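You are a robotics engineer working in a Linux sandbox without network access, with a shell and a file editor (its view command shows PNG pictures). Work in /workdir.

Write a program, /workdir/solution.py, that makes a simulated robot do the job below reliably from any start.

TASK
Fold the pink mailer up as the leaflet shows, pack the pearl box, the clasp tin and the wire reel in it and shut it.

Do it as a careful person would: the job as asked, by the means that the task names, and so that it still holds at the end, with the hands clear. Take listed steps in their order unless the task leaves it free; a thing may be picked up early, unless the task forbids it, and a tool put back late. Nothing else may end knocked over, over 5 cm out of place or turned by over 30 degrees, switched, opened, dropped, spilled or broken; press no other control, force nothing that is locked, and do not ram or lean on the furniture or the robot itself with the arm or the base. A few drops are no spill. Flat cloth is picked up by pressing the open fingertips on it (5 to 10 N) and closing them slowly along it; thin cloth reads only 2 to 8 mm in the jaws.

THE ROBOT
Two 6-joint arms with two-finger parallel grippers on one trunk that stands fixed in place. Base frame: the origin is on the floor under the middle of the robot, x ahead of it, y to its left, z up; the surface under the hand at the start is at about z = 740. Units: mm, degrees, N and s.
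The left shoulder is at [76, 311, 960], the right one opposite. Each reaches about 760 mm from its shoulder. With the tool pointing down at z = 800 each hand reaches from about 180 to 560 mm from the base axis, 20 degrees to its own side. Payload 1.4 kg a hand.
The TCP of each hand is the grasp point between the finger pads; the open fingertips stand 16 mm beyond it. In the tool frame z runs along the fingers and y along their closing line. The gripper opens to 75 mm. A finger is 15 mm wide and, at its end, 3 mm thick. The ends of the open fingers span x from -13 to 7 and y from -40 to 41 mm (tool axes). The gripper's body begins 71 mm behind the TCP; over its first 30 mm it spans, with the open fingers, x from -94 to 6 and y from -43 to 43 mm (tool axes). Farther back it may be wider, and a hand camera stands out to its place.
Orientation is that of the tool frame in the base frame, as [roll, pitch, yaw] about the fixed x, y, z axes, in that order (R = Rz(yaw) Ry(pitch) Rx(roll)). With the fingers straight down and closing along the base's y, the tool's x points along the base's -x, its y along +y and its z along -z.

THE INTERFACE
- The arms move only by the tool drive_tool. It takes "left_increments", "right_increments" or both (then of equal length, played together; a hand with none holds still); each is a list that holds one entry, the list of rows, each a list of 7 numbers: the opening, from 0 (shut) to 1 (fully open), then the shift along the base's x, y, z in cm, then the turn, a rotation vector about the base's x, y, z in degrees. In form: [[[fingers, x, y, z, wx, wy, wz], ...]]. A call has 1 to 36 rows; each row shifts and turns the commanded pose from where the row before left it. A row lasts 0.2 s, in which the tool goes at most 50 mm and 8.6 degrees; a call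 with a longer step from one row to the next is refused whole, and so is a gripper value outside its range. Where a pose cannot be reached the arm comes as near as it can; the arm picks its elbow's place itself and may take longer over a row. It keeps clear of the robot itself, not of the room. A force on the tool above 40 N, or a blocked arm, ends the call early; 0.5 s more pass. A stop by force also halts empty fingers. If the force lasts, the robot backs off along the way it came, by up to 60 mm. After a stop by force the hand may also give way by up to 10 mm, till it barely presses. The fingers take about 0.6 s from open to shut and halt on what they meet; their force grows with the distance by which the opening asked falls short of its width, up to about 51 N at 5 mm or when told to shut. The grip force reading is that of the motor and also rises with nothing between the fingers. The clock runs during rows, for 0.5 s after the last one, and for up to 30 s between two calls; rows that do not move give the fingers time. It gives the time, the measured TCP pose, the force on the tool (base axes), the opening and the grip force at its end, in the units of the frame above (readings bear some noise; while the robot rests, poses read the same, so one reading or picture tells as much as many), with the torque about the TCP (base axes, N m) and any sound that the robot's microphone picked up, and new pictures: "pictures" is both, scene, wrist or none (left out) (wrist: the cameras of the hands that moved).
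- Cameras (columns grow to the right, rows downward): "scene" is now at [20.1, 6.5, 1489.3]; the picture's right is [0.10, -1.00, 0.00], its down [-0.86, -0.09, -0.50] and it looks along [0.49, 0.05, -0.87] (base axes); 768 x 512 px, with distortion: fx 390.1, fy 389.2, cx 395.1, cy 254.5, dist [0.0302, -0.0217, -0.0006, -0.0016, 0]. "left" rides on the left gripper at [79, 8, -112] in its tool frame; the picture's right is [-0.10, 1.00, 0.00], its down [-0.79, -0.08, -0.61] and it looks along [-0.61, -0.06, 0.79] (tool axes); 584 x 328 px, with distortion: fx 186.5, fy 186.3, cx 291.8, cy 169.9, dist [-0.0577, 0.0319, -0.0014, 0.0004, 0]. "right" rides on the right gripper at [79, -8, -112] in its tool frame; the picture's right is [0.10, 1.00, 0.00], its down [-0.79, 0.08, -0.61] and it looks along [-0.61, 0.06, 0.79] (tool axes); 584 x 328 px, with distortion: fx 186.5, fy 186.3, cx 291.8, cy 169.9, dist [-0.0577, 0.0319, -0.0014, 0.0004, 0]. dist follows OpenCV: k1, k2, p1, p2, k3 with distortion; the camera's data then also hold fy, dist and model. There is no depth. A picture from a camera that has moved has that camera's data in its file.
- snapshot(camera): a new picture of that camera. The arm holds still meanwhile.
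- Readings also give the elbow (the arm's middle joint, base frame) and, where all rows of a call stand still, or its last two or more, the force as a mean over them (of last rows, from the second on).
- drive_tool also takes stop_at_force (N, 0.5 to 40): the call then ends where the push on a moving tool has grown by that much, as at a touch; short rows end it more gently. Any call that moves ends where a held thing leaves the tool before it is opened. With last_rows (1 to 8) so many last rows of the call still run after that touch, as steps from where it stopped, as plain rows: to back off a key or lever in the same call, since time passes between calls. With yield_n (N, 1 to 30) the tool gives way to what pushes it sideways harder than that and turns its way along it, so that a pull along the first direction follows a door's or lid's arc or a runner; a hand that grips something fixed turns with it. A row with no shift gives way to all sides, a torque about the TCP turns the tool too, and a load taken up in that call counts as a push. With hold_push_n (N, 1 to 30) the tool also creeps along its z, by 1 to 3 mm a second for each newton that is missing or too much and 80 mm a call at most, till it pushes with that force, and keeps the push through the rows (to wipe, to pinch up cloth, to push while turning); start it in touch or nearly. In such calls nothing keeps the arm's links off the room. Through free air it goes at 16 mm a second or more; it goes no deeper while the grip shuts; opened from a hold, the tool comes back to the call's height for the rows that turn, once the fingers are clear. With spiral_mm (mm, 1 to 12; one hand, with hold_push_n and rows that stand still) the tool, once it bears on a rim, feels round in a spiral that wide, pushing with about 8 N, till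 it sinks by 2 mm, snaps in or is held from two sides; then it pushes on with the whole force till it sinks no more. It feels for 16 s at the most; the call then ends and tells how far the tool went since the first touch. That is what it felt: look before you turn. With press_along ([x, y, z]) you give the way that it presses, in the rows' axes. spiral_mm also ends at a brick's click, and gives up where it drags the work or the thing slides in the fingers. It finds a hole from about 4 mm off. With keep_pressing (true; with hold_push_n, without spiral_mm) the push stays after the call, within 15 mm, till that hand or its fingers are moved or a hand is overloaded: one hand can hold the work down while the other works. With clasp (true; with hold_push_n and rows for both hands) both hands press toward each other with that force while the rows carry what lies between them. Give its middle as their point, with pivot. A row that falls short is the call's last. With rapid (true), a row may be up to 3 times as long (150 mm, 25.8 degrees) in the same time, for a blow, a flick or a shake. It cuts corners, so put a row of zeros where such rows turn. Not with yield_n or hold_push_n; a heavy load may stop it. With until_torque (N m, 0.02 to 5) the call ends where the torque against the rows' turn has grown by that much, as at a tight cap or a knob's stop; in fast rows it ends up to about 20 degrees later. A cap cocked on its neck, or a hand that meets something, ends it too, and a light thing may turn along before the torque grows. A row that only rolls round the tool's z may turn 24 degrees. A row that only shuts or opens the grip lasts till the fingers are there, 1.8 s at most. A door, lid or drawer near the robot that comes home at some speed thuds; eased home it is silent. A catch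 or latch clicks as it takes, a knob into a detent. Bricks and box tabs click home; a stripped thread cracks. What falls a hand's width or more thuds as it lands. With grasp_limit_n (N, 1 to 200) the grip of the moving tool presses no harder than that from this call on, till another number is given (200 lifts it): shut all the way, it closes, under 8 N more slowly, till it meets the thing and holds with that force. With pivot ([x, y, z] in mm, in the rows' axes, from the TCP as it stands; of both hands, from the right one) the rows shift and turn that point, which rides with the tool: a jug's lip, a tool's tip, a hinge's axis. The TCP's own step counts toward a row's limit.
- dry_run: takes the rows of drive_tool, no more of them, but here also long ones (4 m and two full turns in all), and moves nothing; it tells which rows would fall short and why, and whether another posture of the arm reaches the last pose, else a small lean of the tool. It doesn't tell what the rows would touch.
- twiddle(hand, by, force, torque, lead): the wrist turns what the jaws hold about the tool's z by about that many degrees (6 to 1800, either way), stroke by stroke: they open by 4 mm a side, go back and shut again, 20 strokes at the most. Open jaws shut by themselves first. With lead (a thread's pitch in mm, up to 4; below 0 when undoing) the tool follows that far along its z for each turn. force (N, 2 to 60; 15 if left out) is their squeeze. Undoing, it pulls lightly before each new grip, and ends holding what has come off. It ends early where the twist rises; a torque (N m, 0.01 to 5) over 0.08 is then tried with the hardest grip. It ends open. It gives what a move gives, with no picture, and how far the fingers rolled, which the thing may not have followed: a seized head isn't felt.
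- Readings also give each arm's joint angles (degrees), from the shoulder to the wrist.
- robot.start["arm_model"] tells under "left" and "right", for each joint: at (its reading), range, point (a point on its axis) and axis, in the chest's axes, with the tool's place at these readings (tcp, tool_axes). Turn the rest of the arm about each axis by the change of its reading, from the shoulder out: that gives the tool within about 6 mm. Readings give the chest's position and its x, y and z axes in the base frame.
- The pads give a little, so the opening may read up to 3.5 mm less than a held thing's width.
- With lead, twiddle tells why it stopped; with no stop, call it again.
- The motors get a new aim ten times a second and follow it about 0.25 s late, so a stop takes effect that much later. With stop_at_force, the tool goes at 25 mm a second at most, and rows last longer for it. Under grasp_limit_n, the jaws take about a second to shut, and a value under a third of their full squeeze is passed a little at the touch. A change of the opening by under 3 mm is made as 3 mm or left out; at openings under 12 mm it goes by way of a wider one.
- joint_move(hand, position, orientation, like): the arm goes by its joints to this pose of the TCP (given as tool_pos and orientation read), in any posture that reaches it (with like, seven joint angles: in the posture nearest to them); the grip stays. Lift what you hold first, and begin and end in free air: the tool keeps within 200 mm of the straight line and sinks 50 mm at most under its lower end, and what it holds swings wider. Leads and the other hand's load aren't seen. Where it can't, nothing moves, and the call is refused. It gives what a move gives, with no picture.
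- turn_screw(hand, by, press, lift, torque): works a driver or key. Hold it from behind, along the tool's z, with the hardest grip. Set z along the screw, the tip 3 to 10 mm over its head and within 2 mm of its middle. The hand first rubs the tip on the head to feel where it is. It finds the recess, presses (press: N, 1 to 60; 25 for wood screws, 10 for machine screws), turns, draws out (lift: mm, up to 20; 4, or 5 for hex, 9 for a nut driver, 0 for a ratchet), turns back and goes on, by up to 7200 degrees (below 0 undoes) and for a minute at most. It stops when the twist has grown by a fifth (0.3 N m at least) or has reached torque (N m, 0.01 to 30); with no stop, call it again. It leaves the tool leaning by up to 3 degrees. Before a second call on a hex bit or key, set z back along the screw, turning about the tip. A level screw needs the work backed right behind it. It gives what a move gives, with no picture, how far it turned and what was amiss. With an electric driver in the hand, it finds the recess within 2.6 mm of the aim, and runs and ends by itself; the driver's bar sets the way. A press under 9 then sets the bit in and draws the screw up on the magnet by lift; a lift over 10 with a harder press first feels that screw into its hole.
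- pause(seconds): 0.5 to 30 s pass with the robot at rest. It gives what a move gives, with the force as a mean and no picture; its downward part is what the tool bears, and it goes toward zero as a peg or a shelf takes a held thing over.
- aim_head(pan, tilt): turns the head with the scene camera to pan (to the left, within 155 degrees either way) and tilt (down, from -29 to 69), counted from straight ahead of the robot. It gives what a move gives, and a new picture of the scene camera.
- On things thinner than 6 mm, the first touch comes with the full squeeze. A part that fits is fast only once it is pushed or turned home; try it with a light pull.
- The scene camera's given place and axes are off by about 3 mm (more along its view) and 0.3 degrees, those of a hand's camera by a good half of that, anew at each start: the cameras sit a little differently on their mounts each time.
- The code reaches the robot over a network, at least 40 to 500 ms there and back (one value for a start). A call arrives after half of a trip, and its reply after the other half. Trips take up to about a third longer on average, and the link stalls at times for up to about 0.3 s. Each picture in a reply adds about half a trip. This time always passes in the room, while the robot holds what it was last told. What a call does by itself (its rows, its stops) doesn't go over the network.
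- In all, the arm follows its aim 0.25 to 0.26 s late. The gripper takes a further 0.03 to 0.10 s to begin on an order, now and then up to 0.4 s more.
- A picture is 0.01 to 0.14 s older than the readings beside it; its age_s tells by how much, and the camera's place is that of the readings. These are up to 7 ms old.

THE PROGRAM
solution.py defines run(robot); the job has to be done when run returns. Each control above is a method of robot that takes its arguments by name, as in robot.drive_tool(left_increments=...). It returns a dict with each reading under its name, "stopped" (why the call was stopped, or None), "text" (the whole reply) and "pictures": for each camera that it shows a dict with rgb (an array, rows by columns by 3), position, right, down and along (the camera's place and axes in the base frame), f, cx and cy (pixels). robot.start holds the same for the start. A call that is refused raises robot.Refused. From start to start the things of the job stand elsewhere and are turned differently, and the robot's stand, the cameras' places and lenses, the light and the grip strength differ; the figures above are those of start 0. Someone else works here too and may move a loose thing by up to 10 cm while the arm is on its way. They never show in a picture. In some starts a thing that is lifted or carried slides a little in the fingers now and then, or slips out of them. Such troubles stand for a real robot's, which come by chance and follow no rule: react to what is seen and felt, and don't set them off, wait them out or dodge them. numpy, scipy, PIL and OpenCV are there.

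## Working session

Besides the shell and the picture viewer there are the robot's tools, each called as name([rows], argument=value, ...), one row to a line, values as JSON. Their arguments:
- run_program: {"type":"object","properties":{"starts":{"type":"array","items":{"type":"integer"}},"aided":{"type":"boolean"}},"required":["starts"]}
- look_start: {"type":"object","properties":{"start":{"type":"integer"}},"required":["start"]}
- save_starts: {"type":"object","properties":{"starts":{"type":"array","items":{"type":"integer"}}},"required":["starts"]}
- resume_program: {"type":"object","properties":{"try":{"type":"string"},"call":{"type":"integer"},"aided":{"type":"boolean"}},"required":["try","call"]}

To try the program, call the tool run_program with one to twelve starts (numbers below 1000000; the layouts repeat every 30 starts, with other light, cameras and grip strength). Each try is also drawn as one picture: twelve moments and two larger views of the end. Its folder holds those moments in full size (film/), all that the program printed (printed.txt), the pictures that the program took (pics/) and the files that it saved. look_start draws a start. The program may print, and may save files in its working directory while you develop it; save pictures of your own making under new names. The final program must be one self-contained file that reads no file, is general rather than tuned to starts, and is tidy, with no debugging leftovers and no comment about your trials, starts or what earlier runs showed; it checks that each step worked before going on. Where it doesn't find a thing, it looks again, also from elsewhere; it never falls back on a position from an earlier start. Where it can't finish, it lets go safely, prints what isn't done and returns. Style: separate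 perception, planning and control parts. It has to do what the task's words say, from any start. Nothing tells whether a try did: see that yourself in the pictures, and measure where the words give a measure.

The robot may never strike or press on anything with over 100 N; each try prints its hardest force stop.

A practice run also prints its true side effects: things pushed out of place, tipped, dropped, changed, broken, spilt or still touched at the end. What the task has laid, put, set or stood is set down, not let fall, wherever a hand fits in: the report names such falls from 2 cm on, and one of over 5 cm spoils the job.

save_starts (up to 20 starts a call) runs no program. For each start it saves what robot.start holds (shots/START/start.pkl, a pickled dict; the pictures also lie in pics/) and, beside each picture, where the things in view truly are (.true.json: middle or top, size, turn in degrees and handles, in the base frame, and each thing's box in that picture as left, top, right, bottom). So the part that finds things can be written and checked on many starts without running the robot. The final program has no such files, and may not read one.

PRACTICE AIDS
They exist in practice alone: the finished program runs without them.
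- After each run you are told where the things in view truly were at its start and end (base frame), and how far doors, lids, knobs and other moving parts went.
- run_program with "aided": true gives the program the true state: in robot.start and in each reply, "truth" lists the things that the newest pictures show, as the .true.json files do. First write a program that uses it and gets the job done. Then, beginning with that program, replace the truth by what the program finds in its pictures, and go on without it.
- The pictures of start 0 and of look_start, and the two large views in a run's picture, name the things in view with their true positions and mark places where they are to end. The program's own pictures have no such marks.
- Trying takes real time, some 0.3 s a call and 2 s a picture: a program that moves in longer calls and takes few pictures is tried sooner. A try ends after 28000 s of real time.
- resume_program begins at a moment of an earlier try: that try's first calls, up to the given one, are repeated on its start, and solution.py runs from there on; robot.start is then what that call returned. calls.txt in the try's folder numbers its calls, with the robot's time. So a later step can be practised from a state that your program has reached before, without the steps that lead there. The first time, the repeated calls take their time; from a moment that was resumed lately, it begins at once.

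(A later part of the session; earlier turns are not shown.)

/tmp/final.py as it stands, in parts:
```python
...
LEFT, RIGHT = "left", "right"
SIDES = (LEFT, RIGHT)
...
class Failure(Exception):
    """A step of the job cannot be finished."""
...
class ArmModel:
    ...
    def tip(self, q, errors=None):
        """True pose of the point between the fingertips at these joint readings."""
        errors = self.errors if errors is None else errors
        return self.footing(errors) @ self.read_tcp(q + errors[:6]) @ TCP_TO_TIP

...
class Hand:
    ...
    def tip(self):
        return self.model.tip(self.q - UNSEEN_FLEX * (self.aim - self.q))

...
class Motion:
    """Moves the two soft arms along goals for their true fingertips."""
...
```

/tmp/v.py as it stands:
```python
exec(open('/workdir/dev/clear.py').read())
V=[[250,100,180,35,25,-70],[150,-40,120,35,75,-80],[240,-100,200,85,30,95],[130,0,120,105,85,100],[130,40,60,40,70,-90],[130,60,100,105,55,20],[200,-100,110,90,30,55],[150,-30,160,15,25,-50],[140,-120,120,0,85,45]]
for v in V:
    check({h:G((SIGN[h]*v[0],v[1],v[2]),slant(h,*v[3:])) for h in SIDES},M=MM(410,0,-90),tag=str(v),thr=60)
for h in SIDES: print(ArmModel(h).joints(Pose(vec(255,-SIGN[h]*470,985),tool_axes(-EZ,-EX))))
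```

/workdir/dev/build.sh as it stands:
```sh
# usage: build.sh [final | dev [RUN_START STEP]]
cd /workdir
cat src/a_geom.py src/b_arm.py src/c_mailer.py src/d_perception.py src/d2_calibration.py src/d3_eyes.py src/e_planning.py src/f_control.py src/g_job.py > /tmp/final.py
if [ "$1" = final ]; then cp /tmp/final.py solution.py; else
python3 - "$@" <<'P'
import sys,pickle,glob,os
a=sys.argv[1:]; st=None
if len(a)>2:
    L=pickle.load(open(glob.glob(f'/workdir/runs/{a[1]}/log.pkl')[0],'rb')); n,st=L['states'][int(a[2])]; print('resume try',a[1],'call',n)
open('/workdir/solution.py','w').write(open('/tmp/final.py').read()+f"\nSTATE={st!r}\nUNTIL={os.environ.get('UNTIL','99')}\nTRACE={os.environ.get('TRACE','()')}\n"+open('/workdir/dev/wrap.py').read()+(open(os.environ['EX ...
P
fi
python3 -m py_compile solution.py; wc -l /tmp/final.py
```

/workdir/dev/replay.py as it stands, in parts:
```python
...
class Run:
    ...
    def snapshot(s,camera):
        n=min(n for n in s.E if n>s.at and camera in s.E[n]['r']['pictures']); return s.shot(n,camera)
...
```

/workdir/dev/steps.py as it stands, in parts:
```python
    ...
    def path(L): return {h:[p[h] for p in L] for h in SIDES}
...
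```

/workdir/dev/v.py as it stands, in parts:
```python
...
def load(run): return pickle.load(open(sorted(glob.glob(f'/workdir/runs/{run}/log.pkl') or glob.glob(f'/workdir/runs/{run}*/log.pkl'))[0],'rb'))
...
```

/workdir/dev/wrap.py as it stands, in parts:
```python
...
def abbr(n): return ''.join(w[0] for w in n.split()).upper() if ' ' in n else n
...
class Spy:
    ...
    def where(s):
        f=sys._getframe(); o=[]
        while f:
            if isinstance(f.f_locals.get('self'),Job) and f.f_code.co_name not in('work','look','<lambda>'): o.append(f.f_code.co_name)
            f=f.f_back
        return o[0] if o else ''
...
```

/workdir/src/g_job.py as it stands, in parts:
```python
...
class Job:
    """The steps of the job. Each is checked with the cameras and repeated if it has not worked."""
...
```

run_program(starts=[55,46,21,44,39,6], aided=true)

```text
start 55: the program ran to its end; ended at 1443 s after 712 calls; force stops 1, the hardest at 40 N; side effects: none; picture: runs/119_start55/film.png
truly, at the start (base frame, mm): pink mailer middle [511.0, 191.0, 741.0], turned 33.0 degrees; pearl box middle [383.0, 567.0, 748.0], turned -57.0 degrees; pink mailer inside top [508.0, 194.0, 743.0], turned 33.0 degrees; clasp tin middle [539.0, 522.0, 748.0], turned 67.0 degrees; wire reel middle [467.0, -198.0, 748.0], turned 155.0 degrees; pink mailer left lid wing middle [323.0, 277.0, 741.0], turned to 0.0 degrees (shut 90.0, open 0.0); pink mailer left inner wall middle [344.0, 82.0, 741.0], turned to 0.0 degrees (shut 90.0, open 0.0); pink mailer left wall top middle [372.0, 101.0, 741.0], turned to 0.0 degrees (shut 90.0, open 0.0); pink mailer left back ear middle [363.0, 198.0, 741.0], turned to 0.0 degrees (shut 90.0, open 0.0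); pink mailer lid middle [415.0, 337.0, 741.0], turned to -0.0 degrees (shut 90.0, open 0.0); pink mailer tuck flap middle [370.0, 406.0, 741.0], turned to -0.0 degrees (shut 90.0, open 0.0); pink mailer left outer wall middle [402.0, 120.0, 741.0], turned to -0.0 degrees (shut 90.0, open 0.0); pink mailer back wall middle [462.0, 264.0, 741.0], turned to -0.0 degrees (shut 90.0, open 0.0); pink mailer left front ear middle [457.0, 52.0, 741.0], turned to -0.0 degrees (shut 90.0, open 0.0); pink mailer right lid wing middle [507.0, 397.0, 741.0], turned to 0.0 degrees (shut 90.0, open 0.0); pink mailer right back ear middle [564.0, 329.0, 741.0], turned to 0.0 degrees (shut 90.0, open 0.0)
truly, at the end (base frame, mm): 
truly, parts that move: pink mailer left lid wing turns from 90 (shut) to 0 (open) degrees: 0 at the start, 0 to 90.8 on the way, 89 at the end; pink mailer left inner wall turns from 90 (shut) to 0 (open) degrees: 0 at the start, -0.1 to 110 on the way, 97.5 at the end; pink mailer left wall top turns from 90 (shut) to 0 (open) degrees: 0 at the start, -0.3 to 98.3 on the way, 81.8 at the end; pink mailer left back ear turns from 90 (shut) to 0 (open) degrees: 0 at the start, -69.4 to 153.2 on the way, 89.5 at the end; pink mailer lid turns from 90 (shut) to 0 (open) degrees: -0 at the start, -40.7 to 91.2 on the way, 91.2 at the end; pink mailer tuck flap turns from 90 (shut) to 0 (open) degrees: -0 at the start, -1.4 to 124.6 on the way, 88.4 at the end; pink mailer left outer wall turns from 90 (shut) to 0 (open) degrees: -0 at the start, -0.1 to 90.4 on the way, 89.6 at the end; pink mailer back wall turns from 90 (shut) to 0 (open) degrees: -0 at the start, -0.1 to 158.4 on the way, 91.2 at the end
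 redo 85 front wall stays flat FW 15/15
 redo 173 right lid wing stays flat RLW 2/3
 ! 271 drag stopped in row 7 (right hand): the force on the tool passed its limit at 40 N (the readings are from after the
 setback 271 drag stopped in row 7 (right hand): the force on the tool passed 
 ! 507 snap_tabs heard: click, click
 ! 542 snap_tabs stopped in row 4 (right hand): the held thing left the tool; the commanded pose is now the measured one
 ! 545 snap_tabs heard: click, click
 setback 593 check_grip the item is not in the jaws
DONE calls 712 t 1443 cpu 68

start 46: the program ran to its end; ended at 1329 s after 681 calls; force stops 0; side effects: none; picture: runs/119_start46/film.png
truly, at the start (base frame, mm): pink mailer middle [535.0, 64.0, 741.0], turned 75.0 degrees; pearl box middle [430.0, 474.0, 748.0], turned 97.0 degrees; pink mailer inside top [531.0, 65.0, 743.0], turned 75.0 degrees; clasp tin middle [644.0, 459.0, 748.0], turned 14.0 degrees; wire reel middle [543.0, -274.0, 748.0], turned -130.0 degrees; pink mailer left lid wing middle [337.0, 2.0, 741.0], turned to 0.0 degrees (shut 90.0, open 0.0); pink mailer right lid wing middle [394.0, 215.0, 741.0], turned to 0.0 degrees (shut 90.0, open 0.0); pink mailer left back ear middle [420.0, -30.0, 741.0], turned to 0.0 degrees (shut 90.0, open 0.0); pink mailer right back ear middle [482.0, 202.0, 741.0], turned to 0.0 degrees (shut 90.0, open 0.0); pink mailer tuck flap middle [286.0, 130.0, 741.0], turned to -0.0 degrees (shut 90.0, open 0.0); pink mailer lid middle [366.0, 109.0, 741.0], turned to -0.0 degrees (shut 90.0, open 0.0); pink mailer left wall top middle [492.0, -96.0, 741.0], turned to 0.0 degrees (shut 90.0, open 0.0); pink mailer left inner wall middle [483.0, -129.0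, 741.0], turned to 0.0 degrees (shut 90.0, open 0.0); pink mailer back wall middle [449.0, 86.0, 741.0], turned to -0.0 degrees (shut 90.0, open 0.0); pink mailer left outer wall middle [501.0, -62.0, 741.0], turned to -0.0 degrees (shut 90.0, open 0.0); pink mailer right wall top middle [577.0, 223.0, 741.0], turned to 0.0 degrees (shut 90.0, open 0.0)
truly, at the end (base frame, mm): pink mailer middle [445.0, 0.0, 741.0], turned -91.0 degrees; pearl box middle [430.0, 474.0, 748.0], turned 97.0 degrees; pink mailer inside top [449.0, 0.0, 743.0], turned -91.0 degrees; clasp tin middle [550.0, 433.0, 748.0], turned 14.0 degrees; wire reel middle [563.0, -417.0, 748.0], turned -154.0 degrees; pink mailer left inner wall middle [447.0, 111.0, 813.0], turned to 72.6 degrees (shut 90.0, open 0.0); pink mailer left wall top middle [448.0, 138.0, 795.0], turned to 27.2 degrees (shut 90.0, open 0.0); pink mailer left lid wing middle [527.0, 109.0, 857.0], turned to 0.2 degrees (shut 90.0, open 0.0); pink mailer right lid wing middle [526.0, -111.0, 856.0], turned to -8.5 degrees (shut 90.0, open 0.0); pink mailer right inner wall middle [441.0, -197.0, 751.0], turned to 18.2 degrees (shut 90.0, open 0.0); pink mailer left front ear middle [414.0, 97.0, 773.0], turned to 86.5 degrees (shut 90.0, open 0.0); pink mailer right front ear middle [410.0, -95.0, 773.0], turned to 88.3 degrees (shut 90.0, open 0.0); pink mailer left outer wall middle [447.0, 118.0, 767.0], turned to 52.1 degrees (shut 90.0, open 0.0); pink mailer right wall top middle [442.0, -165.0, 742.0], turned to 0.3 degrees (shut 90.0, open 0.0); pink mailer right back ear middle [478.0, -96.0, 774.0], turned to 89.4 degrees (shut 90.0, open 0.0); pink mailer left back ear middle [481.0, 94.0, 774.0], turned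 to 90.8 degrees (shut 90.0, open 0.0)
truly, parts that move: pink mailer left lid wing turns from 90 (shut) to 0 (open) degrees: 0 at the start, 0 to 0.4 on the way, 0.2 at the end; pink mailer right lid wing turns from 90 (shut) to 0 (open) degrees: 0 at the start, -18.1 to 42.6 on the way, -8.5 at the end; pink mailer left back ear turns from 90 (shut) to 0 (open) degrees: 0 at the start, -27.9 to 155.7 on the way, 90.8 at the end; pink mailer right back ear turns from 90 (shut) to 0 (open) degrees: 0 at the start, -27.9 to 154.1 on the way, 89.4 at the end; pink mailer tuck flap turns from 90 (shut) to 0 (open) degrees: -0 at the start, -1.4 to 0.5 on the way, -0.9 at the end; pink mailer lid turns from 90 (shut) to 0 (open) degrees: -0 at the start, -28.7 to 4.7 on the way, -12.3 at the end; pink mailer left wall top turns from 90 (shut) to 0 (open) degrees: 0 at the start, -0.4 to 62.9 on the way, 27.2 at the end; pink mailer left inner wall turns from 90 (shut) to 0 (open) degrees: 0 at the start, -0.3 to 122.3 on the way, 72.6 at the end
 redo 106 front wall stays flat FW 10/10
 redo 119 front wall stays flat FW 21/21
 setback 570 roll_side the card does not give way
 ! 621 roll_side stopped in row 10 (left hand): the held thing left the tool; the commanded pose is now the measured one
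 setback 623 roll_side the card does not give way
 setback 672 roll_side the card does not give way
FAILED step 7 681 Failure('the left side wall does not lock')
calls 681 t 1328 cpu 63

start 21: the program ran to its end; ended at 1247 s after 620 calls; force stops 0; side effects: none; picture: runs/119_start21/film.png
truly, at the start (base frame, mm): pink mailer middle [466.0, 149.0, 741.0], turned 164.0 degrees; pearl box middle [557.0, 383.0, 748.0], turned 42.0 degrees; pink mailer inside top [465.0, 145.0, 743.0], turned 164.0 degrees; clasp tin middle [337.0, 443.0, 748.0], turned 98.0 degrees; wire reel middle [317.0, -226.0, 748.0], turned 48.0 degrees; pink mailer right lid wing middle [310.0, 13.0, 741.0], turned to 0.0 degrees (shut 90.0, open 0.0); pink mailer right back ear middle [326.0, 100.0, 741.0], turned to 0.0 degrees (shut 90.0, open 0.0); pink mailer right front ear middle [375.0, 266.0, 741.0], turned to -0.0 degrees (shut 90.0, open 0.0); pink mailer lid middle [416.0, -18.0, 741.0], turned to -0.0 degrees (shut 90.0, open 0.0); pink mailer tuck flap middle [393.0, -97.0, 741.0], turned to -0.0 degrees (shut 90.0, open 0.0); pink mailer back wall middle [441.0, 65.0, 741.0], turned to -0.0 degrees (shut 90.0, open 0.0); pink mailer right inner wall middle [275.0, 206.0, 741.0], turned to -0.0 degrees (shut 90.0, open 0.0); pink mailer right wall top middle [308.0, 196.0, 741.0], turned to -0.0 degrees (shut 90.0, open 0.0); pink mailer right outer wall middle [341.0, 186.0, 741.0], turned to -0.0 degrees (shut 90.0, open 0.0); pink mailer front wall middle [491.0, 233.0, 741.0], turned to 0.0 degrees (shut 90.0, open 0.0); pink mailer left lid wing middle [522.0, -50.0, 741.0], turned to 0.0 degrees (shut 90.0, open 0.0)
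truly, at the end (base frame, mm): 
truly, parts that move: pink mailer right lid wing turns from 90 (shut) to 0 (open) degrees: 0 at the start, -17.3 to 89 on the way, 89 at the end; pink mailer right back ear turns from 90 (shut) to 0 (open) degrees: 0 at the start, -30.1 to 157.1 on the way, 89.5 at the end; pink mailer right front ear turns from 90 (shut) to 0 (open) degrees: -0 at the start, -31.3 to 172 on the way, 89.5 at the end; pink mailer lid turns from 90 (shut) to 0 (open) degrees: -0 at the start, -26.2 to 91.2 on the way, 91.2 at the end; pink mailer tuck flap turns from 90 (shut) to 0 (open) degrees: -0 at the start, -1.4 to 115 on the way, 88.4 at the end; pink mailer back wall turns from 90 (shut) to 0 (open) degrees: -0 at the start, -0.1 to 147.6 on the way, 91.2 at the end; pink mailer right inner wall turns from 90 (shut) to 0 (open) degrees: -0 at the start, -0.2 to 108.3 on the way, 95.3 at the end; pink mailer right wall top turns from 90 (shut) to 0 (open) degrees: -0 at the start, -0.4 to 99 on the way, 84.1 at the end
 setback 17 check_grip the item is not in the jaws
 redo 73 front wall stays flat FW 19/19
 ! 425 snap_tabs stopped in row 2 (left hand): the held thing left the tool; the commanded pose is now the measured one
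 ! 426 snap_tabs stopped in row 2 (left hand): the held thing left the tool; the commanded pose is now the measured one
 ! 429 snap_tabs heard: click, click
 ! 466 snap_tabs heard: click, click
DONE calls 620 t 1247 cpu 66

start 44: the program ran to its end; ended at 1456 s after 728 calls; force stops 3, the hardest at 40 N; side effects: none; picture: runs/119_start44/film.png
truly, at the start (base frame, mm): pink mailer middle [481.0, 78.0, 741.0], turned -67.0 degrees; pearl box middle [530.0, 351.0, 748.0], turned 139.0 degrees; pink mailer inside top [484.0, 80.0, 743.0], turned -67.0 degrees; clasp tin middle [686.0, 318.0, 748.0], turned 132.0 degrees; wire reel middle [553.0, -277.0, 748.0], turned 21.0 degrees; pink mailer left front ear middle [354.0, 155.0, 741.0], turned to -0.0 degrees (shut 90.0, open 0.0); pink mailer left wall top middle [416.0, 230.0, 741.0], turned to 0.0 degrees (shut 90.0, open 0.0); pink mailer left inner wall middle [403.0, 262.0, 741.0], turned to 0.0 degrees (shut 90.0, open 0.0); pink mailer left outer wall middle [430.0, 198.0, 741.0], turned to -0.0 degrees (shut 90.0, open 0.0); pink mailer right front ear middle [448.0, -66.0, 741.0], turned to -0.0 degrees (shut 90.0, open 0.0); pink mailer front wall middle [400.0, 44.0, 741.0], turned to 0.0 degrees (shut 90.0, open 0.0); pink mailer left back ear middle [514.0, 222.0, 741.0], turned to 0.0 degrees (shut 90.0, open 0.0); pink mailer right outer wall middle [531.0, -42.0, 741.0], turned to -0.0 degrees (shut 90.0, open 0.0); pink mailer right wall top middle [545.0, -74.0, 741.0], turned to 0.0 degrees (shut 90.0, open 0.0); pink mailer right inner wall middle [558.0, -105.0, 741.0], turned to 0.0 degrees (shut 90.0, open 0.0); pink mailer back wall middle [562.0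, 112.0, 741.0], turned to -0.0 degrees (shut 90.0, open 0.0)
truly, at the end (base frame, mm): 
truly, parts that move: pink mailer left front ear turns from 90 (shut) to 0 (open) degrees: -0 at the start, -21.6 to 168.5 on the way, 89.5 at the end; pink mailer left wall top turns from 90 (shut) to 0 (open) degrees: 0 at the start, -0.2 to 96.5 on the way, 82.1 at the end; pink mailer left inner wall turns from 90 (shut) to 0 (open) degrees: 0 at the start, -0.1 to 111.5 on the way, 97.3 at the end; pink mailer left outer wall turns from 90 (shut) to 0 (open) degrees: -0 at the start, -0.1 to 90.4 on the way, 89.6 at the end; pink mailer right front ear turns from 90 (shut) to 0 (open) degrees: -0 at the start, -21.6 to 171.8 on the way, 89.5 at the end; pink mailer front wall turns from 90 (shut) to 0 (open) degrees: 0 at the start, 0 to 144.2 on the way, 89.2 at the end; pink mailer left back ear turns from 90 (shut) to 0 (open) degrees: 0 at the start, -37 to 153.7 on the way, 89.5 at the end; pink mailer right outer wall turns from 90 (shut) to 0 (open) degrees: -0 at the start, -0.2 to 90.4 on the way, 89.6 at the end
 ! 83 seat_pinch stopped in row 2 (right hand): the force on the tool passed its limit at 40 N (the readings are from after the
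 setback 83 seat_pinch stopped in row 2 (right hand): the force on the tool passed 
 redo 89 front wall stays flat FW -1/1
 redo 103 front wall stays flat FW 19/18
 ! 123 seat_pinch stopped in row 2 (right hand): the force on the tool passed its limit at 40 N (the readings are from after the
 setback 123 seat_pinch stopped in row 2 (right hand): the force on the tool passed 
 redo 129 front wall stays flat FW 19/19
 ! 303 drag stopped in row 6 (right hand): the force on the tool passed its limit at 40 N (the readings are from after the
 setback 303 drag stopped in row 6 (right hand): the force on the tool passed 
 ! 519 snap_tabs heard: click, click
 ! 555 snap_tabs heard: click, click
 setback 586 check_grip the item is not in the jaws
DONE calls 728 t 1456 cpu 65

start 39: the program ran to its end; ended at 1381 s after 619 calls; force stops 0; side effects: none; picture: runs/119_start39/film.png
truly, at the start (base frame, mm): pink mailer middle [456.0, -14.0, 741.0], turned 61.0 degrees; pearl box middle [421.0, 261.0, 748.0], turned 63.0 degrees; pink mailer inside top [452.0, -12.0, 743.0], turned 61.0 degrees; clasp tin middle [632.0, 221.0, 748.0], turned 171.0 degrees; wire reel middle [372.0, -323.0, 748.0], turned -161.0 degrees; pink mailer right lid wing middle [357.0, 167.0, 741.0], turned to 0.0 degrees (shut 90.0, open 0.0); pink mailer right back ear middle [439.0, 133.0, 741.0], turned to 0.0 degrees (shut 90.0, open 0.0); pink mailer lid middle [303.0, 71.0, 741.0], turned to -0.0 degrees (shut 90.0, open 0.0); pink mailer tuck flap middle [231.0, 111.0, 741.0], turned to -0.0 degrees (shut 90.0, open 0.0); pink mailer back wall middle [379.0, 29.0, 741.0], turned to -0.0 degrees (shut 90.0, open 0.0); pink mailer right outer wall middle [519.0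, 99.0, 741.0], turned to -0.0 degrees (shut 90.0, open 0.0); pink mailer right wall top middle [536.0, 129.0, 741.0], turned to 0.0 degrees (shut 90.0, open 0.0); pink mailer left back ear middle [321.0, -77.0, 741.0], turned to 0.0 degrees (shut 90.0, open 0.0); pink mailer left lid wing middle [249.0, -25.0, 741.0], turned to 0.0 degrees (shut 90.0, open 0.0); pink mailer right inner wall middle [553.0, 159.0, 741.0], turned to 0.0 degrees (shut 90.0, open 0.0); pink mailer left wall top middle [375.0, -158.0, 741.0], turned to 0.0 degrees (shut 90.0, open 0.0)
truly, at the end (base frame, mm): 
truly, parts that move: pink mailer right lid wing turns from 90 (shut) to 0 (open) degrees: 0 at the start, -16.5 to 89 on the way, 89 at the end; pink mailer right back ear turns from 90 (shut) to 0 (open) degrees: 0 at the start, -57.9 to 152.3 on the way, 89.5 at the end; pink mailer lid turns from 90 (shut) to 0 (open) degrees: -0 at the start, -36.5 to 91.2 on the way, 91.2 at the end; pink mailer tuck flap turns from 90 (shut) to 0 (open) degrees: -0 at the start, -1.4 to 117.6 on the way, 88.3 at the end; pink mailer back wall turns from 90 (shut) to 0 (open) degrees: -0 at the start, -0.1 to 155.1 on the way, 91.2 at the end; pink mailer right outer wall turns from 90 (shut) to 0 (open) degrees: -0 at the start, -0.2 to 90.4 on the way, 89.6 at the end; pink mailer right wall top turns from 90 (shut) to 0 (open) degrees: 0 at the start, -0.6 to 99.3 on the way, 84.3 at the end; pink mailer left back ear turns from 90 (shut) to 0 (open) degrees: 0 at the start, -57.9 to 156.7 on the way, 89.5 at the end
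 redo 103 front wall stays flat FW 11/12
 ! 440 snap_tabs heard: click, click
 ! 473 snap_tabs heard: click, click
DONE calls 619 t 1380 cpu 65

start 6: the program ran to its end; ended at 1389 s after 666 calls; force stops 0; side effects: none; picture: runs/119_start6/film.png
truly, at the start (base frame, mm): pink mailer middle [442.0, 131.0, 741.0], turned -94.0 degrees; pearl box middle [610.0, 354.0, 748.0], turned 77.0 degrees; pink mailer inside top [446.0, 130.0, 743.0], turned -94.0 degrees; clasp tin middle [655.0, 447.0, 748.0], turned 164.0 degrees; wire reel middle [646.0, -354.0, 748.0], turned 41.0 degrees; pink mailer left front ear middle [364.0, 256.0, 741.0], turned to -0.0 degrees (shut 90.0, open 0.0); pink mailer right front ear middle [347.0, 17.0, 741.0], turned to -0.0 degrees (shut 90.0, open 0.0); pink mailer front wall middle [354.0, 137.0, 741.0], turned to -0.0 degrees (shut 90.0, open 0.0); pink mailer left outer wall middle [451.0, 260.0, 741.0], turned to -0.0 degrees (shut 90.0, open 0.0); pink mailer left wall top middle [453.0, 295.0, 741.0], turned to 0.0 degrees (shut 90.0, open 0.0); pink mailer right inner wall middle [428.0, -68.0, 741.0], turned to 0.0 degrees (shut 90.0, open 0.0); pink mailer right wall top middle [431.0, -34.0, 741.0], turned to 0.0 degrees (shut 90.0, open 0.0); pink mailer right outer wall middle [433.0, 1.0, 741.0], turned to -0.0 degrees (shut 90.0, open 0.0); pink mailer left inner wall middle [456.0, 329.0, 741.0], turned to 0.0 degrees (shut 90.0, open 0.0); pink mailer left back ear middle [537.0, 244.0, 741.0], turned to 0.0 degrees (shut 90.0, open 0.0); pink mailer right back ear middle [520.0, 5.0, 741.0], turned to 0.0 degrees (shut 90.0, open 0.0)
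truly, at the end (base frame, mm): 
truly, parts that move: pink mailer left front ear turns from 90 (shut) to 0 (open) degrees: -0 at the start, -35.9 to 161.4 on the way, 89.5 at the end; pink mailer right front ear turns from 90 (shut) to 0 (open) degrees: -0 at the start, -35.9 to 170.5 on the way, 89.5 at the end; pink mailer front wall turns from 90 (shut) to 0 (open) degrees: -0 at the start, -0 to 148.8 on the way, 89.2 at the end; pink mailer left outer wall turns from 90 (shut) to 0 (open) degrees: -0 at the start, -0.1 to 90.4 on the way, 89.6 at the end; pink mailer left wall top turns from 90 (shut) to 0 (open) degrees: 0 at the start, -0.3 to 97.5 on the way, 83.6 at the end; pink mailer right inner wall turns from 90 (shut) to 0 (open) degrees: 0 at the start, 0 to 107.5 on the way, 95.3 at the end; pink mailer right wall top turns from 90 (shut) to 0 (open) degrees: 0 at the start, -0.2 to 99.3 on the way, 84.1 at the end; pink mailer right outer wall turns from 90 (shut) to 0 (open) degrees: -0 at the start, -0.2 to 90.4 on the way, 89.6 at the end
 redo 79 front wall stays flat FW 18/18
 ! 464 snap_tabs stopped in row 3 (left hand): the held thing left the tool; the commanded pose is now the measured one
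 ! 467 snap_tabs heard: click, click
 ! 504 snap_tabs heard: click, click
 ! 522 put_in stopped in row 11 (left hand): the held thing left the tool; the commanded pose is now the measured one
 setback 523 check_grip the item is not in the jaws
 setback 558 pick the item has been moved
DONE calls 666 t 1389 cpu 64
```

```bash
cd /workdir; grep -v "^ setback" runs/119_start46/verbose.txt | tail -22 | cut -c1-250; python3 dev/v.py 119_start46 520 580 lr BW,FW,LOW,LWT,LIW,LFE,LBE,lid 2>&1 | cut -c1-200
```

```text
182 slide [403. -84.] -127 d[1. 0.] 0 t0
195 attempt [403. -84.] -126 d[1. 0.] -0 t0 RLW 22/20
227 attempt [405. -87.] -128 d[0. 1.] 0 t0 BW 53/53 lid 1/-0 RLW 4/2
238 slide [423. -37.] -114 d[1. 0.] -0 t0
248 slide [425. -25.] -109 d[ 1. -1.] 0 t0
279 attempt [421. -17.] -107 d[1. 0.] 0 t0 BW 85/83 lid -14/-13 LBE -14/-13? RBE -10/-10 RLW -8/-9 FW 27/26
-- 5 folding the front wall up 279 616.2
290 slide [433.  -4.] -96 d[ 3. -0.] 1 t0
300 slide [432.  -4.] -96 d[ 3. -1.] -0 t0
310 slide [435.  -2.] -94 d[ 3. -0.] -0 t0
340 attempt [435.  -3.] -93 d[ 1. -0.] -0 t0 FW 39/38 BW 79/78 lid -14/-12
369 attempt [450. -12.] -85 d[1. 1.] -0 t0 FW 86/87 LFE -12/-12 RFE -10/-12 BW 78/77 lid -14/-12
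-- 6 folding the four ears in 369 774.0
380 take_front_wall [440.  -2.] -91 d[2. 0.] 0 t0
385 bring_to [440.  -2.] -91 d[ 2. -0.] 0 t0
423 attempt [440.  -2.] -91 d[ 1. -0.] 0 t0 LBE 93/91 LFE 93/86 BW 76/74 FW 81/80 lid -15/-12
459 attempt [441.  -2.] -91 d[ 2. -0.] 0 t0 RBE 92/90 RFE 91/89 BW 77/74 FW 78/78 lid -16/-12
-- 7 rolling and locking the left side wall 459 932.6
532 attempt [441.  -1.] -90 d[ 2. -0.] -0 t0 LOW 52/52 LWT 35/35 LIW 75/73 BW 83/82 FW 86/87 lid -14/-12 LLW -1/0
579 attempt [442.   1.] -90 d[ 2. -0.] -0 t0 LOW 52/52 LWT 37/28 LIW 66/73 BW 86/84 FW 86/86 lid -14/-12 LLW -1/0
634 attempt [445.  -1.] -91 d[ 2. -1.] 0 t0 LOW 52/52 LWT 26/28 LIW 75/73 BW 87/84 FW 86/86 lid -15/-12 LLW -1/0
681 attempt [447.  -0.] -91 d[ 2. -0.] -0 t0 LOW 52/52 LWT 25/27 LIW 76/73 BW 88/84 FW 86/87 lid -17/-12 LLW -2/0
520 snap_tabs l[-96 -7 6] e[-1 1 -11] F[-3 3 -14] g9 r[57 -10 6] e[-1 -1 3] F[-1 1 -12] g0
521 snap_tabs l[-95 -9 7] e[0 -1 -9] F[-2 -3 6] g9 r[57 -10 6] e[-1 -1 3] F[-2 3 -16] g0
522 snap_tabs l[-95 -8 12] e[-1 0 -5] F[-1 0 1] g30 r[57 -10 6] e[-1 -1 3] F[0 2 -13] g0
523 snap_tabs l[-95 -8 18] e[0 0 2] F[-1 1 1] g30 r[57 -10 6] e[-1 -1 3] F[-1 2 -13] g0
524 roll_side l[-97 -7 18] e[-2 1 2] F[-2 1 2] g60 r[57 -10 6] e[-1 -1 3] F[-1 1 -13] g0
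525 roll_side l[-125 -46 104] e[-1 0 -3] F[-1 -2 0] g60 r[57 -10 6] e[-1 -1 3] F[-2 2 -12] g0
526 finish l[-203 -55 188] e[-2 -2 -2] F[-1 3 2] g60 r[57 -10 6] e[-1 -1 3] F[-1 1 -13] g0
527 finish l[-203 -55 188] e[-2 -2 -2] F[-1 1 1] g60 r[56 -6 11] e[-2 4 5] F[0 0 0] g0
528 finish l[-203 -55 188] e[-2 -2 -2] F[0 0 0] g60 r[65 -37 114] e[-3 2 1] F[-1 -1 2] g0
529 finish l[-203 -55 188] e[-2 -2 -2] F[0 0 0] g60 r[197 -48 193] e[-2 1 3] F[0 0 0] g0 => [439, -1] -90 t0 BW82 FW87 LBE86 LFE86 LIW73 LOW52 LWT35 lid-12
533 hold_down l[-203 -54 188] e[-2 -2 -2] F[0 0 0] g60 r[68 -37 116] e[0 2 3] F[-2 2 0] g0 => [439, -1] -90 t0 BW82 FW86 LBE86? LFE86? LIW73 LOW52? LWT35 lid-12
535 hold_down l[-203 -54 189] e[-2 -2 -1] F[-1 0 1] g60 r[58 -7 14] e[0 2 5] F[-1 1 -1] g0
536 hold_down l[-203 -54 189] e[-2 -2 -1] F[1 0 1] g60 r[59 -10 7] e[1 -1 -2] F[0 3 -1] g0
537 hold_down l[-203 -54 189] e[-2 -2 -1] F[0 1 0] g60 r[58 -10 7] e[0 -1 -2] F[0 0 0] g0
538 hold_down l[-203 -54 189] e[-2 -2 -1] F[0 -1 -1] g60 r[58 -10 7] e[0 -1 -2] F[-2 2 0] g0
539 hold_down l[-203 -54 189] e[-2 -2 -1] F[0 0 1] g60 r[59 -10 6] e[1 -1 3] F[-2 2 -5] g0
540 hold_down l[-203 -54 189] e[-2 -2 -1] F[-1 0 0] g60 r[59 -10 6] e[1 -1 3] F[0 1 -17] g0
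541 right_wal l[-152 74 44] e[0 -1 -2] F[0 2 -3] g0 r[59 -9 6] e[1 0 3] F[-1 2 -17] g0
542 right_wal l[-86 88 36] e[1 -2 0] F[0 3 -3] g0 r[59 -9 6] e[1 0 3] F[0 1 -18] g0
543 right_wal l[-89 79 43] e[-2 4 0] F[0 -6 4] g0 r[58 -10 7] e[0 -1 4] F[-1 2 -16] g0
544 right_wal l[-88 77 42] e[-1 3 -1] F[0 -2 1] g0 r[58 -10 7] e[0 -1 4] F[-1 1 -15] g0
545 right_wal l[-89 77 43] e[-2 2 0] F[0 0 0] g0 r[58 -10 7] e[0 -1 4] F[-1 2 -16] g0
546 right_wal l[-87 76 43] e[0 1 0] F[-1 1 -1] g0 r[58 -10 7] e[0 -1 4] F[-1 2 -16] g0
547 right_wal l[-87 73 46] e[0 3 2] F[1 -3 0] g0 r[58 -10 7] e[0 -1 4] F[-1 3 -17] g0
548 right_wal l[-88 72 46] e[-1 1 2] F[2 -3 0] g0 r[58 -10 7] e[0 -1 4] F[-1 2 -17] g0
549 right_wal l[-88 70 47] e[-1 0 3] F[1 -2 0] g0 r[58 -11 7] e[0 -2 4] F[-1 2 -17] g0
550 right_wal l[-88 70 46] e[-1 0 2] F[2 -1 -2] g0 r[58 -11 7] e[0 -2 4] F[-2 2 -16] g0
551 right_wal l[-153 64 50] e[-1 0 -1] F[-1 0 1] g0 r[58 -11 7] e[0 -2 4] F[-2 2 -15] g0
552 right_wal l[-201 -55 188] e[0 -3 -2] F[0 1 1] g0 r[58 -11 7] e[0 -2 4] F[-1 1 -14] g0
553 right_wal l[-91 -95 98] e[-1 -1 -2] F[-1 -2 1] g0 r[58 -10 7] e[0 -1 4] F[0 1 -15] g0
554 right_wal l[-74 -85 36] e[-4 0 -4] F[1 2 -1] g0 r[58 -10 7] e[0 -1 4] F[0 2 -15] g0
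555 right_wal l[-69 -84 38] e[1 0 -2] F[2 0 -2] g0 r[58 -10 7] e[0 -1 4] F[0 1 -15] g0
556 right_wal l[-72 -75 41] e[-2 -7 -6] F[1 2 2] g0 r[58 -10 7] e[0 -1 4] F[0 1 -15] g0
557 right_wal l[-72 -74 42] e[-2 -6 -5] F[-1 0 1] g0 r[58 -10 7] e[0 -1 4] F[-1 1 -15] g0
558 right_wal l[-73 -74 42] e[-3 -5 -5] F[-2 1 0] g0 r[58 -10 7] e[0 -1 4] F[0 1 -14] g0
559 right_wal l[-72 -72 43] e[-2 -4 -4] F[-1 1 2] g0 r[58 -10 7] e[0 -1 4] F[-1 1 -15] g0
560 right_wal l[-71 -63 48] e[-1 1 0] F[0 2 0] g0 r[58 -8 6] e[0 1 3] F[0 1 -16] g0
561 right_wal l[-94 -84 102] e[-4 1 -3] F[-1 -1 2] g0 r[58 -8 6] e[0 1 3] F[-2 1 -15] g0
562 right_wal l[-202 -53 186] e[-1 -1 -4] F[-1 2 0] g0 r[58 -8 6] e[0 1 3] F[0 1 -15] g0
563 roll_side l[-179 -26 91] e[0 -2 -4] F[0 0 -2] g65 r[58 -8 6] e[0 1 3] F[0 0 -14] g0
564 roll_side l[-130 -4 58] e[-1 -2 -3] F[0 2 -2] g65 r[58 -8 6] e[0 1 3] F[0 1 -15] g0
565 roll_side l[-128 -2 58] e[1 0 -3] F[0 0 0] g65 r[58 -8 6] e[0 1 3] F[0 0 -15] g0
566 roll_side l[-129 -1 59] e[0 2 -2] F[0 1 0] g65 r[58 -8 6] e[0 1 3] F[0 1 -15] g0
567 roll_side l[-127 -2 60] e[1 0 0] F[1 -2 2] g65 r[58 -8 6] e[0 1 3] F[-1 2 -15] g0
568 roll_side l[-90 -7 55] e[-1 -4 -4] F[0 -2 1] g54 r[58 -8 6] e[0 1 3] F[-1 1 -15] g0
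569 roll_side l[-76 -5 51] e[6 3 18] F[6 5 -11] g42 r[57 -9 6] e[-1 0 3] F[0 2 -15] g0
570 roll_side l[-77 -4 51] e[9 4 31] F[10 9 -21] g40 r[58 -8 6] e[0 1 3] F[-1 0 -10] g0
571 attempt l[-77 -1 47] e[0 3 -4] F[0 -1 0] g53 r[58 -9 6] e[0 0 3] F[-1 3 -14] g0
572 attempt l[-83 -43 142] e[-2 -1 -4] F[-1 -3 1] g53 r[58 -9 6] e[0 0 3] F[-2 1 -12] g0
573 attempt l[-202 -53 187] e[-1 -1 -3] F[0 -1 0] g53 r[57 -9 6] e[-1 0 3] F[-1 2 -12] g0
574 attempt l[-202 -53 187] e[-1 -1 -3] F[-1 -2 0] g53 r[56 -7 8] e[-1 2 1] F[-1 0 1] g0
575 attempt l[-202 -53 187] e[-1 -1 -3] F[-1 1 0] g53 r[68 -37 119] e[0 2 6] F[2 -1 1] g0
576 attempt l[-202 -53 187] e[-1 -1 -3] F[0 -1 0] g53 r[198 -50 192] e[-1 0 2] F[0 -1 -2] g0 => [440, 1] -90 t0 BW84 FW86 LBE91 LFE86 LIW73 LOW52 LWT28 lid-12
580 hold_down l[-200 -54 187] e[-1 -1 -3] F[0 0 0] g53 r[67 -37 115] e[-1 2 2] F[-1 1 1] g0
```

```bash
cd /workdir; python3 dev/v.py 119_start46 488 521 l BW,FW 2>&1 | cut -c1-200; python3 dev/v.py 119_start46 612 624 l BW,FW 2>&1 | cut -c1-200; echo; python3 dev/v.py 119_start39 428 442 l BW,FW 2>&1 | cut -c1-200; python3 - <<'E'
import sys; sys.path.insert(0,'/workdir/dev')
from v import *
np.set_printoptions(precision=1,suppress=True,linewidth=200)
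for r in ('119_start46','119_start39','119_start6'):
    e=load(r)['log'][400]; print(r,e['errors']['left'],'\n   ',e['errors']['right'],e['scene'])
E
```

```text
488 roll_side l[-247 -9 4] e[-2 -1 -4] F[1 0 -1] g0
489 roll_side l[-245 -9 6] e[0 -1 -2] F[-2 2 -1] g0
490 roll_side l[-244 -9 6] e[1 -1 -2] F[1 -3 1] g0
491 roll_side l[-245 -9 8] e[0 -1 0] F[-1 2 -1] g0
492 roll_side l[-217 -9 8] e[0 -1 0] F[1 0 2] g0
493 roll_side l[-180 -10 71] e[-4 -2 -5] F[2 0 1] g0
494 roll_side l[-136 -8 79] e[-1 0 -2] F[3 -2 1] g30
495 roll_side l[-101 -6 64] e[0 -3 -2] F[2 1 -3] g58
496 roll_side l[-77 -3 37] e[5 4 3] F[2 0 -3] g40
497 roll_side l[-82 -7 21] e[3 1 0] F[2 0 -2] g32
498 roll_side l[-82 -8 18] e[4 0 -2] F[2 2 -4] g32
499 roll_side l[-82 -9 18] e[3 -1 -3] F[0 0 -2] g32
500 roll_side l[-83 -9 18] e[2 -1 -3] F[-1 -2 -1] g32
501 roll_side l[-83 -9 17] e[2 -1 -3] F[-1 0 0] g32
502 snap_tabs l[-95 -10 16] e[0 -2 -1] F[-1 -1 0] g8
503 snap_tabs l[-95 -10 16] e[-1 -2 -1] F[-3 0 0] g9
504 snap_tabs l[-95 -7 6] e[0 1 -11] F[-3 3 -11] g9
505 snap_tabs l[-96 -8 8] e[-1 0 -8] F[-2 -1 0] g9
506 snap_tabs l[-95 -6 15] e[0 2 -2] F[-1 -1 2] g30
507 snap_tabs l[-96 -7 19] e[-1 1 2] F[-2 -1 0] g30
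508 snap_tabs l[-96 -7 19] e[-1 1 2] F[-1 -1 0] g30
509 snap_tabs l[-96 -8 18] e[-1 0 1] F[-1 0 0] g30
510 snap_tabs l[-95 -8 18] e[-1 0 1] F[-2 -2 0] g8
511 snap_tabs l[-95 -9 18] e[0 -1 1] F[-1 -1 0] g9
512 snap_tabs l[-95 -6 13] e[-1 2 -4] F[-3 4 -16] g9
513 snap_tabs l[-94 -8 14] e[1 0 -3] F[-1 -2 0] g9
514 snap_tabs l[-95 -10 13] e[-1 -2 -4] F[-1 -1 2] g30
515 snap_tabs l[-97 -12 17] e[-2 -4 1] F[-1 -1 1] g30
516 snap_tabs l[-95 -11 17] e[0 -3 0] F[-2 -3 1] g30
517 snap_tabs l[-95 -11 17] e[-1 -3 1] F[-1 1 0] g30
518 snap_tabs l[-96 -9 17] e[-2 -1 1] F[-2 -1 0] g8
519 snap_tabs l[-96 -9 17] e[-1 -1 1] F[-1 0 0] g9
520 snap_tabs l[-96 -7 6] e[-1 1 -11] F[-3 3 -14] g9
521 snap_tabs l[-95 -9 7] e[0 -1 -9] F[-2 -3 6] g9
612 right_wal l[-69 -61 51] e[1 2 3] F[1 2 0] g0
613 right_wal l[-90 -85 103] e[0 -1 -2] F[-1 -1 1] g0
614 right_wal l[-199 -53 186] e[0 -1 -4] F[0 2 1] g0
615 roll_side l[-184 -26 95] e[0 -2 -3] F[-2 2 -1] g65
616 roll_side l[-133 -2 61] e[1 0 -3] F[1 4 -2] g65
617 roll_side l[-133 -1 62] e[0 1 -2] F[1 0 0] g65
618 roll_side l[-135 -1 64] e[-2 1 0] F[-1 0 2] g65
619 roll_side l[-134 -3 64] e[-1 -1 -1] F[0 0 0] g65
620 roll_side l[-89 -7 57] e[0 -5 -2] F[0 -1 2] g54
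621 roll_side l[-75 -4 55] e[6 4 21] F[0 0 -2] g40
622 roll_side l[-74 -4 52] e[8 3 18] F[5 4 -12] g40
623 roll_side l[-75 -4 51] e[10 4 31] F[7 8 -20] g37
624 attempt l[-78 -6 44] e[-3 -3 -7] F[-1 -1 1] g51

428 roll_side l[-218 -9 7] e[-1 -1 -1] F[1 -2 0] g0
429 roll_side l[-178 -8 74] e[-2 0 -3] F[-1 2 0] g0
430 roll_side l[-136 -10 82] e[-1 -2 1] F[2 -2 0] g30
431 roll_side l[-101 -7 67] e[0 -4 1] F[1 -1 -2] g58
432 roll_side l[-76 -5 40] e[6 2 6] F[2 1 -2] g42
433 roll_side l[-80 -7 23] e[5 1 2] F[-1 -2 -2] g34
434 roll_side l[-82 -8 20] e[3 0 0] F[0 -1 -2] g31
435 roll_side l[-82 -9 19] e[3 -1 -2] F[0 -1 -2] g31
436 roll_side l[-84 -8 19] e[2 0 -1] F[-1 -2 -2] g31
437 roll_side l[-83 -8 19] e[2 0 -2] F[-1 0 -1] g31
438 snap_tabs l[-95 -6 19] e[0 2 3] F[-3 -1 -1] g8
439 snap_tabs l[-95 -6 19] e[0 2 3] F[-1 -1 0] g9
440 snap_tabs l[-95 -3 11] e[0 5 -5] F[-4 3 -15] g9
441 snap_tabs l[-95 -4 12] e[-1 4 -4] F[-5 -5 6] g9
442 snap_tabs l[-101 -11 9] e[-7 -3 -7] F[-1 -1 2] g30
119_start46 [ 0.1  0.3  0.4  0.6  0.5 -2.5  4.4 -4.5  0.4  0.6 -0.5 -1.6  1.3  0.5 -0.  -0.1] 
    [ 0.  -0.2  0.2 -0.5 -0.1 -0.1  0.7 -0.2 -1.  -0.4 -0.3  1.1 -0.4 -3.5 -0.1  0.1] [-1.7  2.4  0.5  0.2 -0.  -0.1]
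119_start39 [-0.5 -0.2  0.2  1.  -0.9  2.3  2.  -1.  -2.2  0.6 -0.4  1.2  1.2 -0.1 -0.1 -0.2] 
    [ 0.2  0.2  0.5 -0.1 -0.5  2.6  3.8 -2.9 -0.5 -0.3 -0.7 -0.2 -0.4 -0.5 -0.1  0.3] [-1.4  2.3 -0.9  0.1  0.5 -0.3]
119_start6 [-0.9 -0.1  0.7  0.1 -1.7 -5.9  2.   0.1  0.7  0.5 -0.3 -0.   0.9  2.1 -0.1 -0.1] 
    [-0.  -0.1  0.3  0.1 -1.   1.5  2.   1.9 -1.5 -0.4 -0.4  2.3  1.3 -2.6 -0.2  0.3] [ 0.7  2.4  2.4  0.1  0.1 -0. ]
```

```bash
cd /workdir; cat dev/x1.py; ls runs/119_start46/pics | grep png | sort -n | tail -14 | tr '\n' ' '; cat dev/mont.py
```

```text
def peek(job,label,side,keys):
    r=job.motion.reply; spy=job.robot; spy.snapshot(camera='scene'); job.motion.reply=r
    H=job.motion[side]; t=job.hands.tip(side).p
    print(spy.n,label,t,'F',job.hands.frame.R.T@H.force,f"g{H.gap:.1f} gf{r[side+'_gripper_force']:.0f}",*[f"{abbr(k)}{v:.1f}"+'?'*(k not in spy.fresh) for k,v in spy.ang.items() if abbr(k) in keys])
def after(cls,name,keys):
    f=getattr(cls,name)
    def g(self,side,*a):
        K=[side[0].upper()+k for k in ('OW','WT','IW')]+['BW','FW']
        if name=='snap_tabs': peek(self,'before snap',side,K)
        f(self,side,*a); peek(self,name+str(a),side,keys or K)
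    setattr(cls,name,g)
after(Job,'right_wall',['BW','FW','lid']); after(Job,'snap_tabs',None); after(Job,'press_side',None)
568_left.png 569_right.png 571_scene.png 615_scene.png 616_left.png 617_right.png 619_scene.png 671_scene.png 672_left.png 673_right.png 675_scene.png 719_scene.png 720_left.png 721_right.png import sys,glob,cv2,numpy as np
# usage: mont.py run pattern-list cols scale [gamma]
run=glob.glob(f'/workdir/runs/{sys.argv[1]}_*')[0]
fs=[]
for pat in sys.argv[2].split(','): fs+=sorted(glob.glob(f'{run}/pics/{pat}.png'))
cols=int(sys.argv[3]); sc=float(sys.argv[4]); ims=[]
for f in fs:
    im=cv2.imread(f)
    if 'scene' in f: im=cv2.resize(im[150:355,210:575],(584,328),interpolation=cv2.INTER_CUBIC)
    im=cv2.resize(im,None,fx=sc,fy=sc,interpolation=cv2.INTER_CUBIC if sc>1 else cv2.INTER_AREA)
    im=(255*(im/255.)**0.75).astype(np.uint8)
    cv2.putText(im,f.split('/')[-1][:-4],(3,14),0,0.5,(0,255,0),1); ims.append(im)
while len(ims)%cols: ims.append(ims[0]*0)
cv2.imwrite('/workdir/pics/t.png',np.vstack([np.hstack(ims[i:i+cols]) for i in range(0,len(ims),cols)]))
```

```bash
cd /workdir; cat > dev/x3.py <<'E'
def peek(job,label,side,keys,cams=()):
    r=job.motion.reply; spy=job.robot; spy.snapshot(camera='scene')
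    for c in cams: spy.snapshot(camera=c)
    job.motion.reply=r
    H=job.motion[side]; t=job.hands.tip(side).p
    print(spy.n,label,t,'F',job.hands.frame.R.T@H.force,f"g{H.gap:.1f}",*[f"{abbr(k)}{v:.1f}"+'?'*(k not in spy.fresh) for k,v in sorted(spy.ang.items()) if abbr(k) in keys])
JOB=[]
_init=Job.__init__
def init(self,r): _init(self,r); JOB.append(self)
Job.__init__=init
_move=Motion.move
COUNT=[0]
def move(self,paths,**o):
    _move(self,paths,**o)
    w=JOB[0].robot.where()
    if w in ('roll_side','snap_tabs') and LEFT in paths: peek(JOB[0],w[:4],LEFT,['LOW','LWT','LIW','BW','FW','LBE','LFE'],SIDES if JOB[0].hands.tip(LEFT).p[2]<60 and JOB[0].hands.tip(LEFT).p[0]>-110 else ())
Motion.move=move
_roll=Job.roll_side
def roll(self,side):
    COUNT[0]+=1
    if COUNT[0]>2: raise Failure('enough')
    _roll(self,side)
Job.roll_side=roll
E
EXP=dev/x3.py sh dev/build.sh dev 119_start46 7
```

```text
resume try 119_start46 call 459
2269 /tmp/final.py
```

resume_program(try="119_start46", call=459, aided=true)

```text
start 46: the program ran to its end; ended at 1442 s after 301 calls; force stops 0; side effects: none; picture: runs/120_start46/film.png
truly, at the start (base frame, mm): pink mailer middle [535.0, 64.0, 741.0], turned 75.0 degrees; pearl box middle [430.0, 474.0, 748.0], turned 97.0 degrees; pink mailer inside top [531.0, 65.0, 743.0], turned 75.0 degrees; clasp tin middle [644.0, 459.0, 748.0], turned 14.0 degrees; wire reel middle [543.0, -274.0, 748.0], turned -130.0 degrees; pink mailer left lid wing middle [337.0, 2.0, 741.0], turned to 0.0 degrees (shut 90.0, open 0.0); pink mailer right lid wing middle [394.0, 215.0, 741.0], turned to 0.0 degrees (shut 90.0, open 0.0); pink mailer left back ear middle [420.0, -30.0, 741.0], turned to 0.0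 degrees (shut 90.0, open 0.0); pink mailer right back ear middle [482.0, 202.0, 741.0], turned to 0.0 degrees (shut 90.0, open 0.0); pink mailer tuck flap middle [286.0, 130.0, 741.0], turned to -0.0 degrees (shut 90.0, open 0.0); pink mailer lid middle [366.0, 109.0, 741.0], turned to -0.0 degrees (shut 90.0, open 0.0); pink mailer left wall top middle [492.0, -96.0, 741.0], turned to 0.0 degrees (shut 90.0, open 0.0); pink mailer left inner wall middle [483.0, -129.0, 741.0], turned to 0.0 degrees (shut 90.0, open 0.0); pink mailer back wall middle [449.0, 86.0, 741.0], turned to -0.0 degrees (shut 90.0, open 0.0); pink mailer left outer wall middle [501.0, -62.0, 741.0], turned to -0.0 degrees (shut 90.0, open 0.0); pink mailer right wall top middle [577.0, 223.0, 741.0], turned to 0.0 degrees (shut 90.0, open 0.0)
truly, at the end (base frame, mm): pink mailer right wall top middle [464.0, -124.0, 805.0], turned to 82.8 degrees (shut 90.0, open 0.0)
truly, parts that move: pink mailer left lid wing turns from 90 (shut) to 0 (open) degrees: 0 at the start, 0 to 90.2 on the way, 89 at the end; pink mailer right lid wing turns from 90 (shut) to 0 (open) degrees: 0 at the start, -18.1 to 89 on the way, 89 at the end; pink mailer left back ear turns from 90 (shut) to 0 (open) degrees: 0 at the start, -27.9 to 155.7 on the way, 89.5 at the end; pink mailer right back ear turns from 90 (shut) to 0 (open) degrees: 0 at the start, -27.9 to 154.1 on the way, 90 at the end; pink mailer tuck flap turns from 90 (shut) to 0 (open) degrees: -0 at the start, -1.4 to 124 on the way, 88.4 at the end; pink mailer lid turns from 90 (shut) to 0 (open) degrees: -0 at the start, -28.7 to 91.2 on the way, 91.2 at the end; pink mailer left wall top turns from 90 (shut) to 0 (open) degrees: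 0 at the start, -0.4 to 90 on the way, 79.8 at the end; pink mailer left inner wall turns from 90 (shut) to 0 (open) degrees: 0 at the start, -0.3 to 110.7 on the way, 99.4 at the end
7 LBE90.7 LFE86.4 LIW34.1 LOW28.1 LWT8.0
495 roll [-134.  -11.   85.] F [ 2. -1.  0.] g30.0 BW83.0 FW86.7 LBE90.7 LFE86.4 LIW34.3 LOW58.1 LWT8.2
497 roll [-99.  -7.  71.] F [ 1. -1.  1.] g57.9 BW82.9 FW86.5 LBE90.7 LFE89.3 LIW31.7 LOW88.2 LWT7.1
501 roll [-76.  -5.  42.] F [ 2.  2. -2.] g42.3 BW83.3 FW86.5 LBE90.3? LFE90.0 LIW47.2 LOW90.4 LWT80.5
505 roll [-81.  -8.  26.] F [ 2. -1. -4.] g32.1 BW83.8 FW86.5 LBE90.3? LFE89.8 LIW64.7 LOW90.2 LWT87.4
 ! 510 snap_tabs stopped in row 3 (left hand): the held thing left the tool; the commanded pose is now the measured one
514 snap [-92.  -6.  19.] F [-3. -1. -3.] g8.4 BW84.0 FW86.4 LBE89.5 LFE89.5 LIW110.7 LOW90.0 LWT69.3
 ! 516 snap_tabs heard: click, click
519 snap [-92.  -2.   6.] F [ -5.   5. -15.] g9.3 BW86.6 FW86.6 LBE89.5? LFE89.5 LIW100.1 LOW89.7 LWT80.2
523 snap [-92.  -2.   6.] F [-3. -1.  3.] g9.3 BW86.7 FW86.7 LBE89.5? LFE89.5 LIW100.1 LOW89.7 LWT80.2
528 roll [-102.   -5.    6.] F [ 0. -2.  0.] g30.3 BW87.5 FW87.6 LBE89.5? LFE89.5 LIW99.4 LOW89.6 LWT79.8
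530 roll [-128.  -46.  103.] F [-3. -3.  0.] g30.3 BW87.6 FW87.7 LBE89.5? LFE89.5 LIW99.5 LOW89.6 LWT79.7
556 roll [-59. -10.   5.] F [  1.   3. -18.] g0.0 BW87.8 FW87.9 LBE89.5 LFE89.5 LIW99.5 LOW89.6 LWT79.7
560 roll [-58. -10.   6.] F [  0.   3. -18.] g0.0 BW87.8 FW87.9 LBE89.5 LFE89.5 LIW99.5 LOW89.6 LWT79.7
564 roll [-57. -11.   5.] F [  3.   4. -18.] g0.0 BW87.9 FW87.9 LBE89.5? LFE89.5 LIW99.5 LOW89.6 LWT79.7
568 roll [-58. -10.   6.] F [ -0.   2. -15.] g0.0 BW87.9 FW88.0 LBE89.5? LFE89.5 LIW99.5 LOW89.6 LWT79.7
572 roll [-58. -10.   6.] F [ -1.  -0. -16.] g0.0 BW87.9 FW88.0 LBE89.5? LFE89.5 LIW99.5 LOW89.6 LWT79.7
 ! 577 snap_tabs stopped in row 2 (right hand): the held thing left the tool; the commanded pose is now the measured one
 ! 580 snap_tabs heard: click, click
 setback 599 check_grip the item is not in the jaws
 redo 717 lid's wings do not stay inside lid 40/42 tuck 70/68 LLW 85/88 RLW 76/88
 ! 718 lower_wings_in left hand out of reach, approached as far as the arm can: row 31 (row 31: the arm would meet the robot's body;
 setback 718 lower_wings_in a pose is out of reach
 ! 720 attempt left hand out of reach, approached as far as the arm can: row 5 (row 5: the arm would meet the robot's body; s
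 setback 720 attempt a pose is out of reach
 ! 723 attempt right hand out of reach, approached as far as the arm can: row 5 (row 5: the arm would meet the robot's body; 
 setback 723 attempt a pose is out of reach
DONE calls 760 t 1442 cpu 24
```

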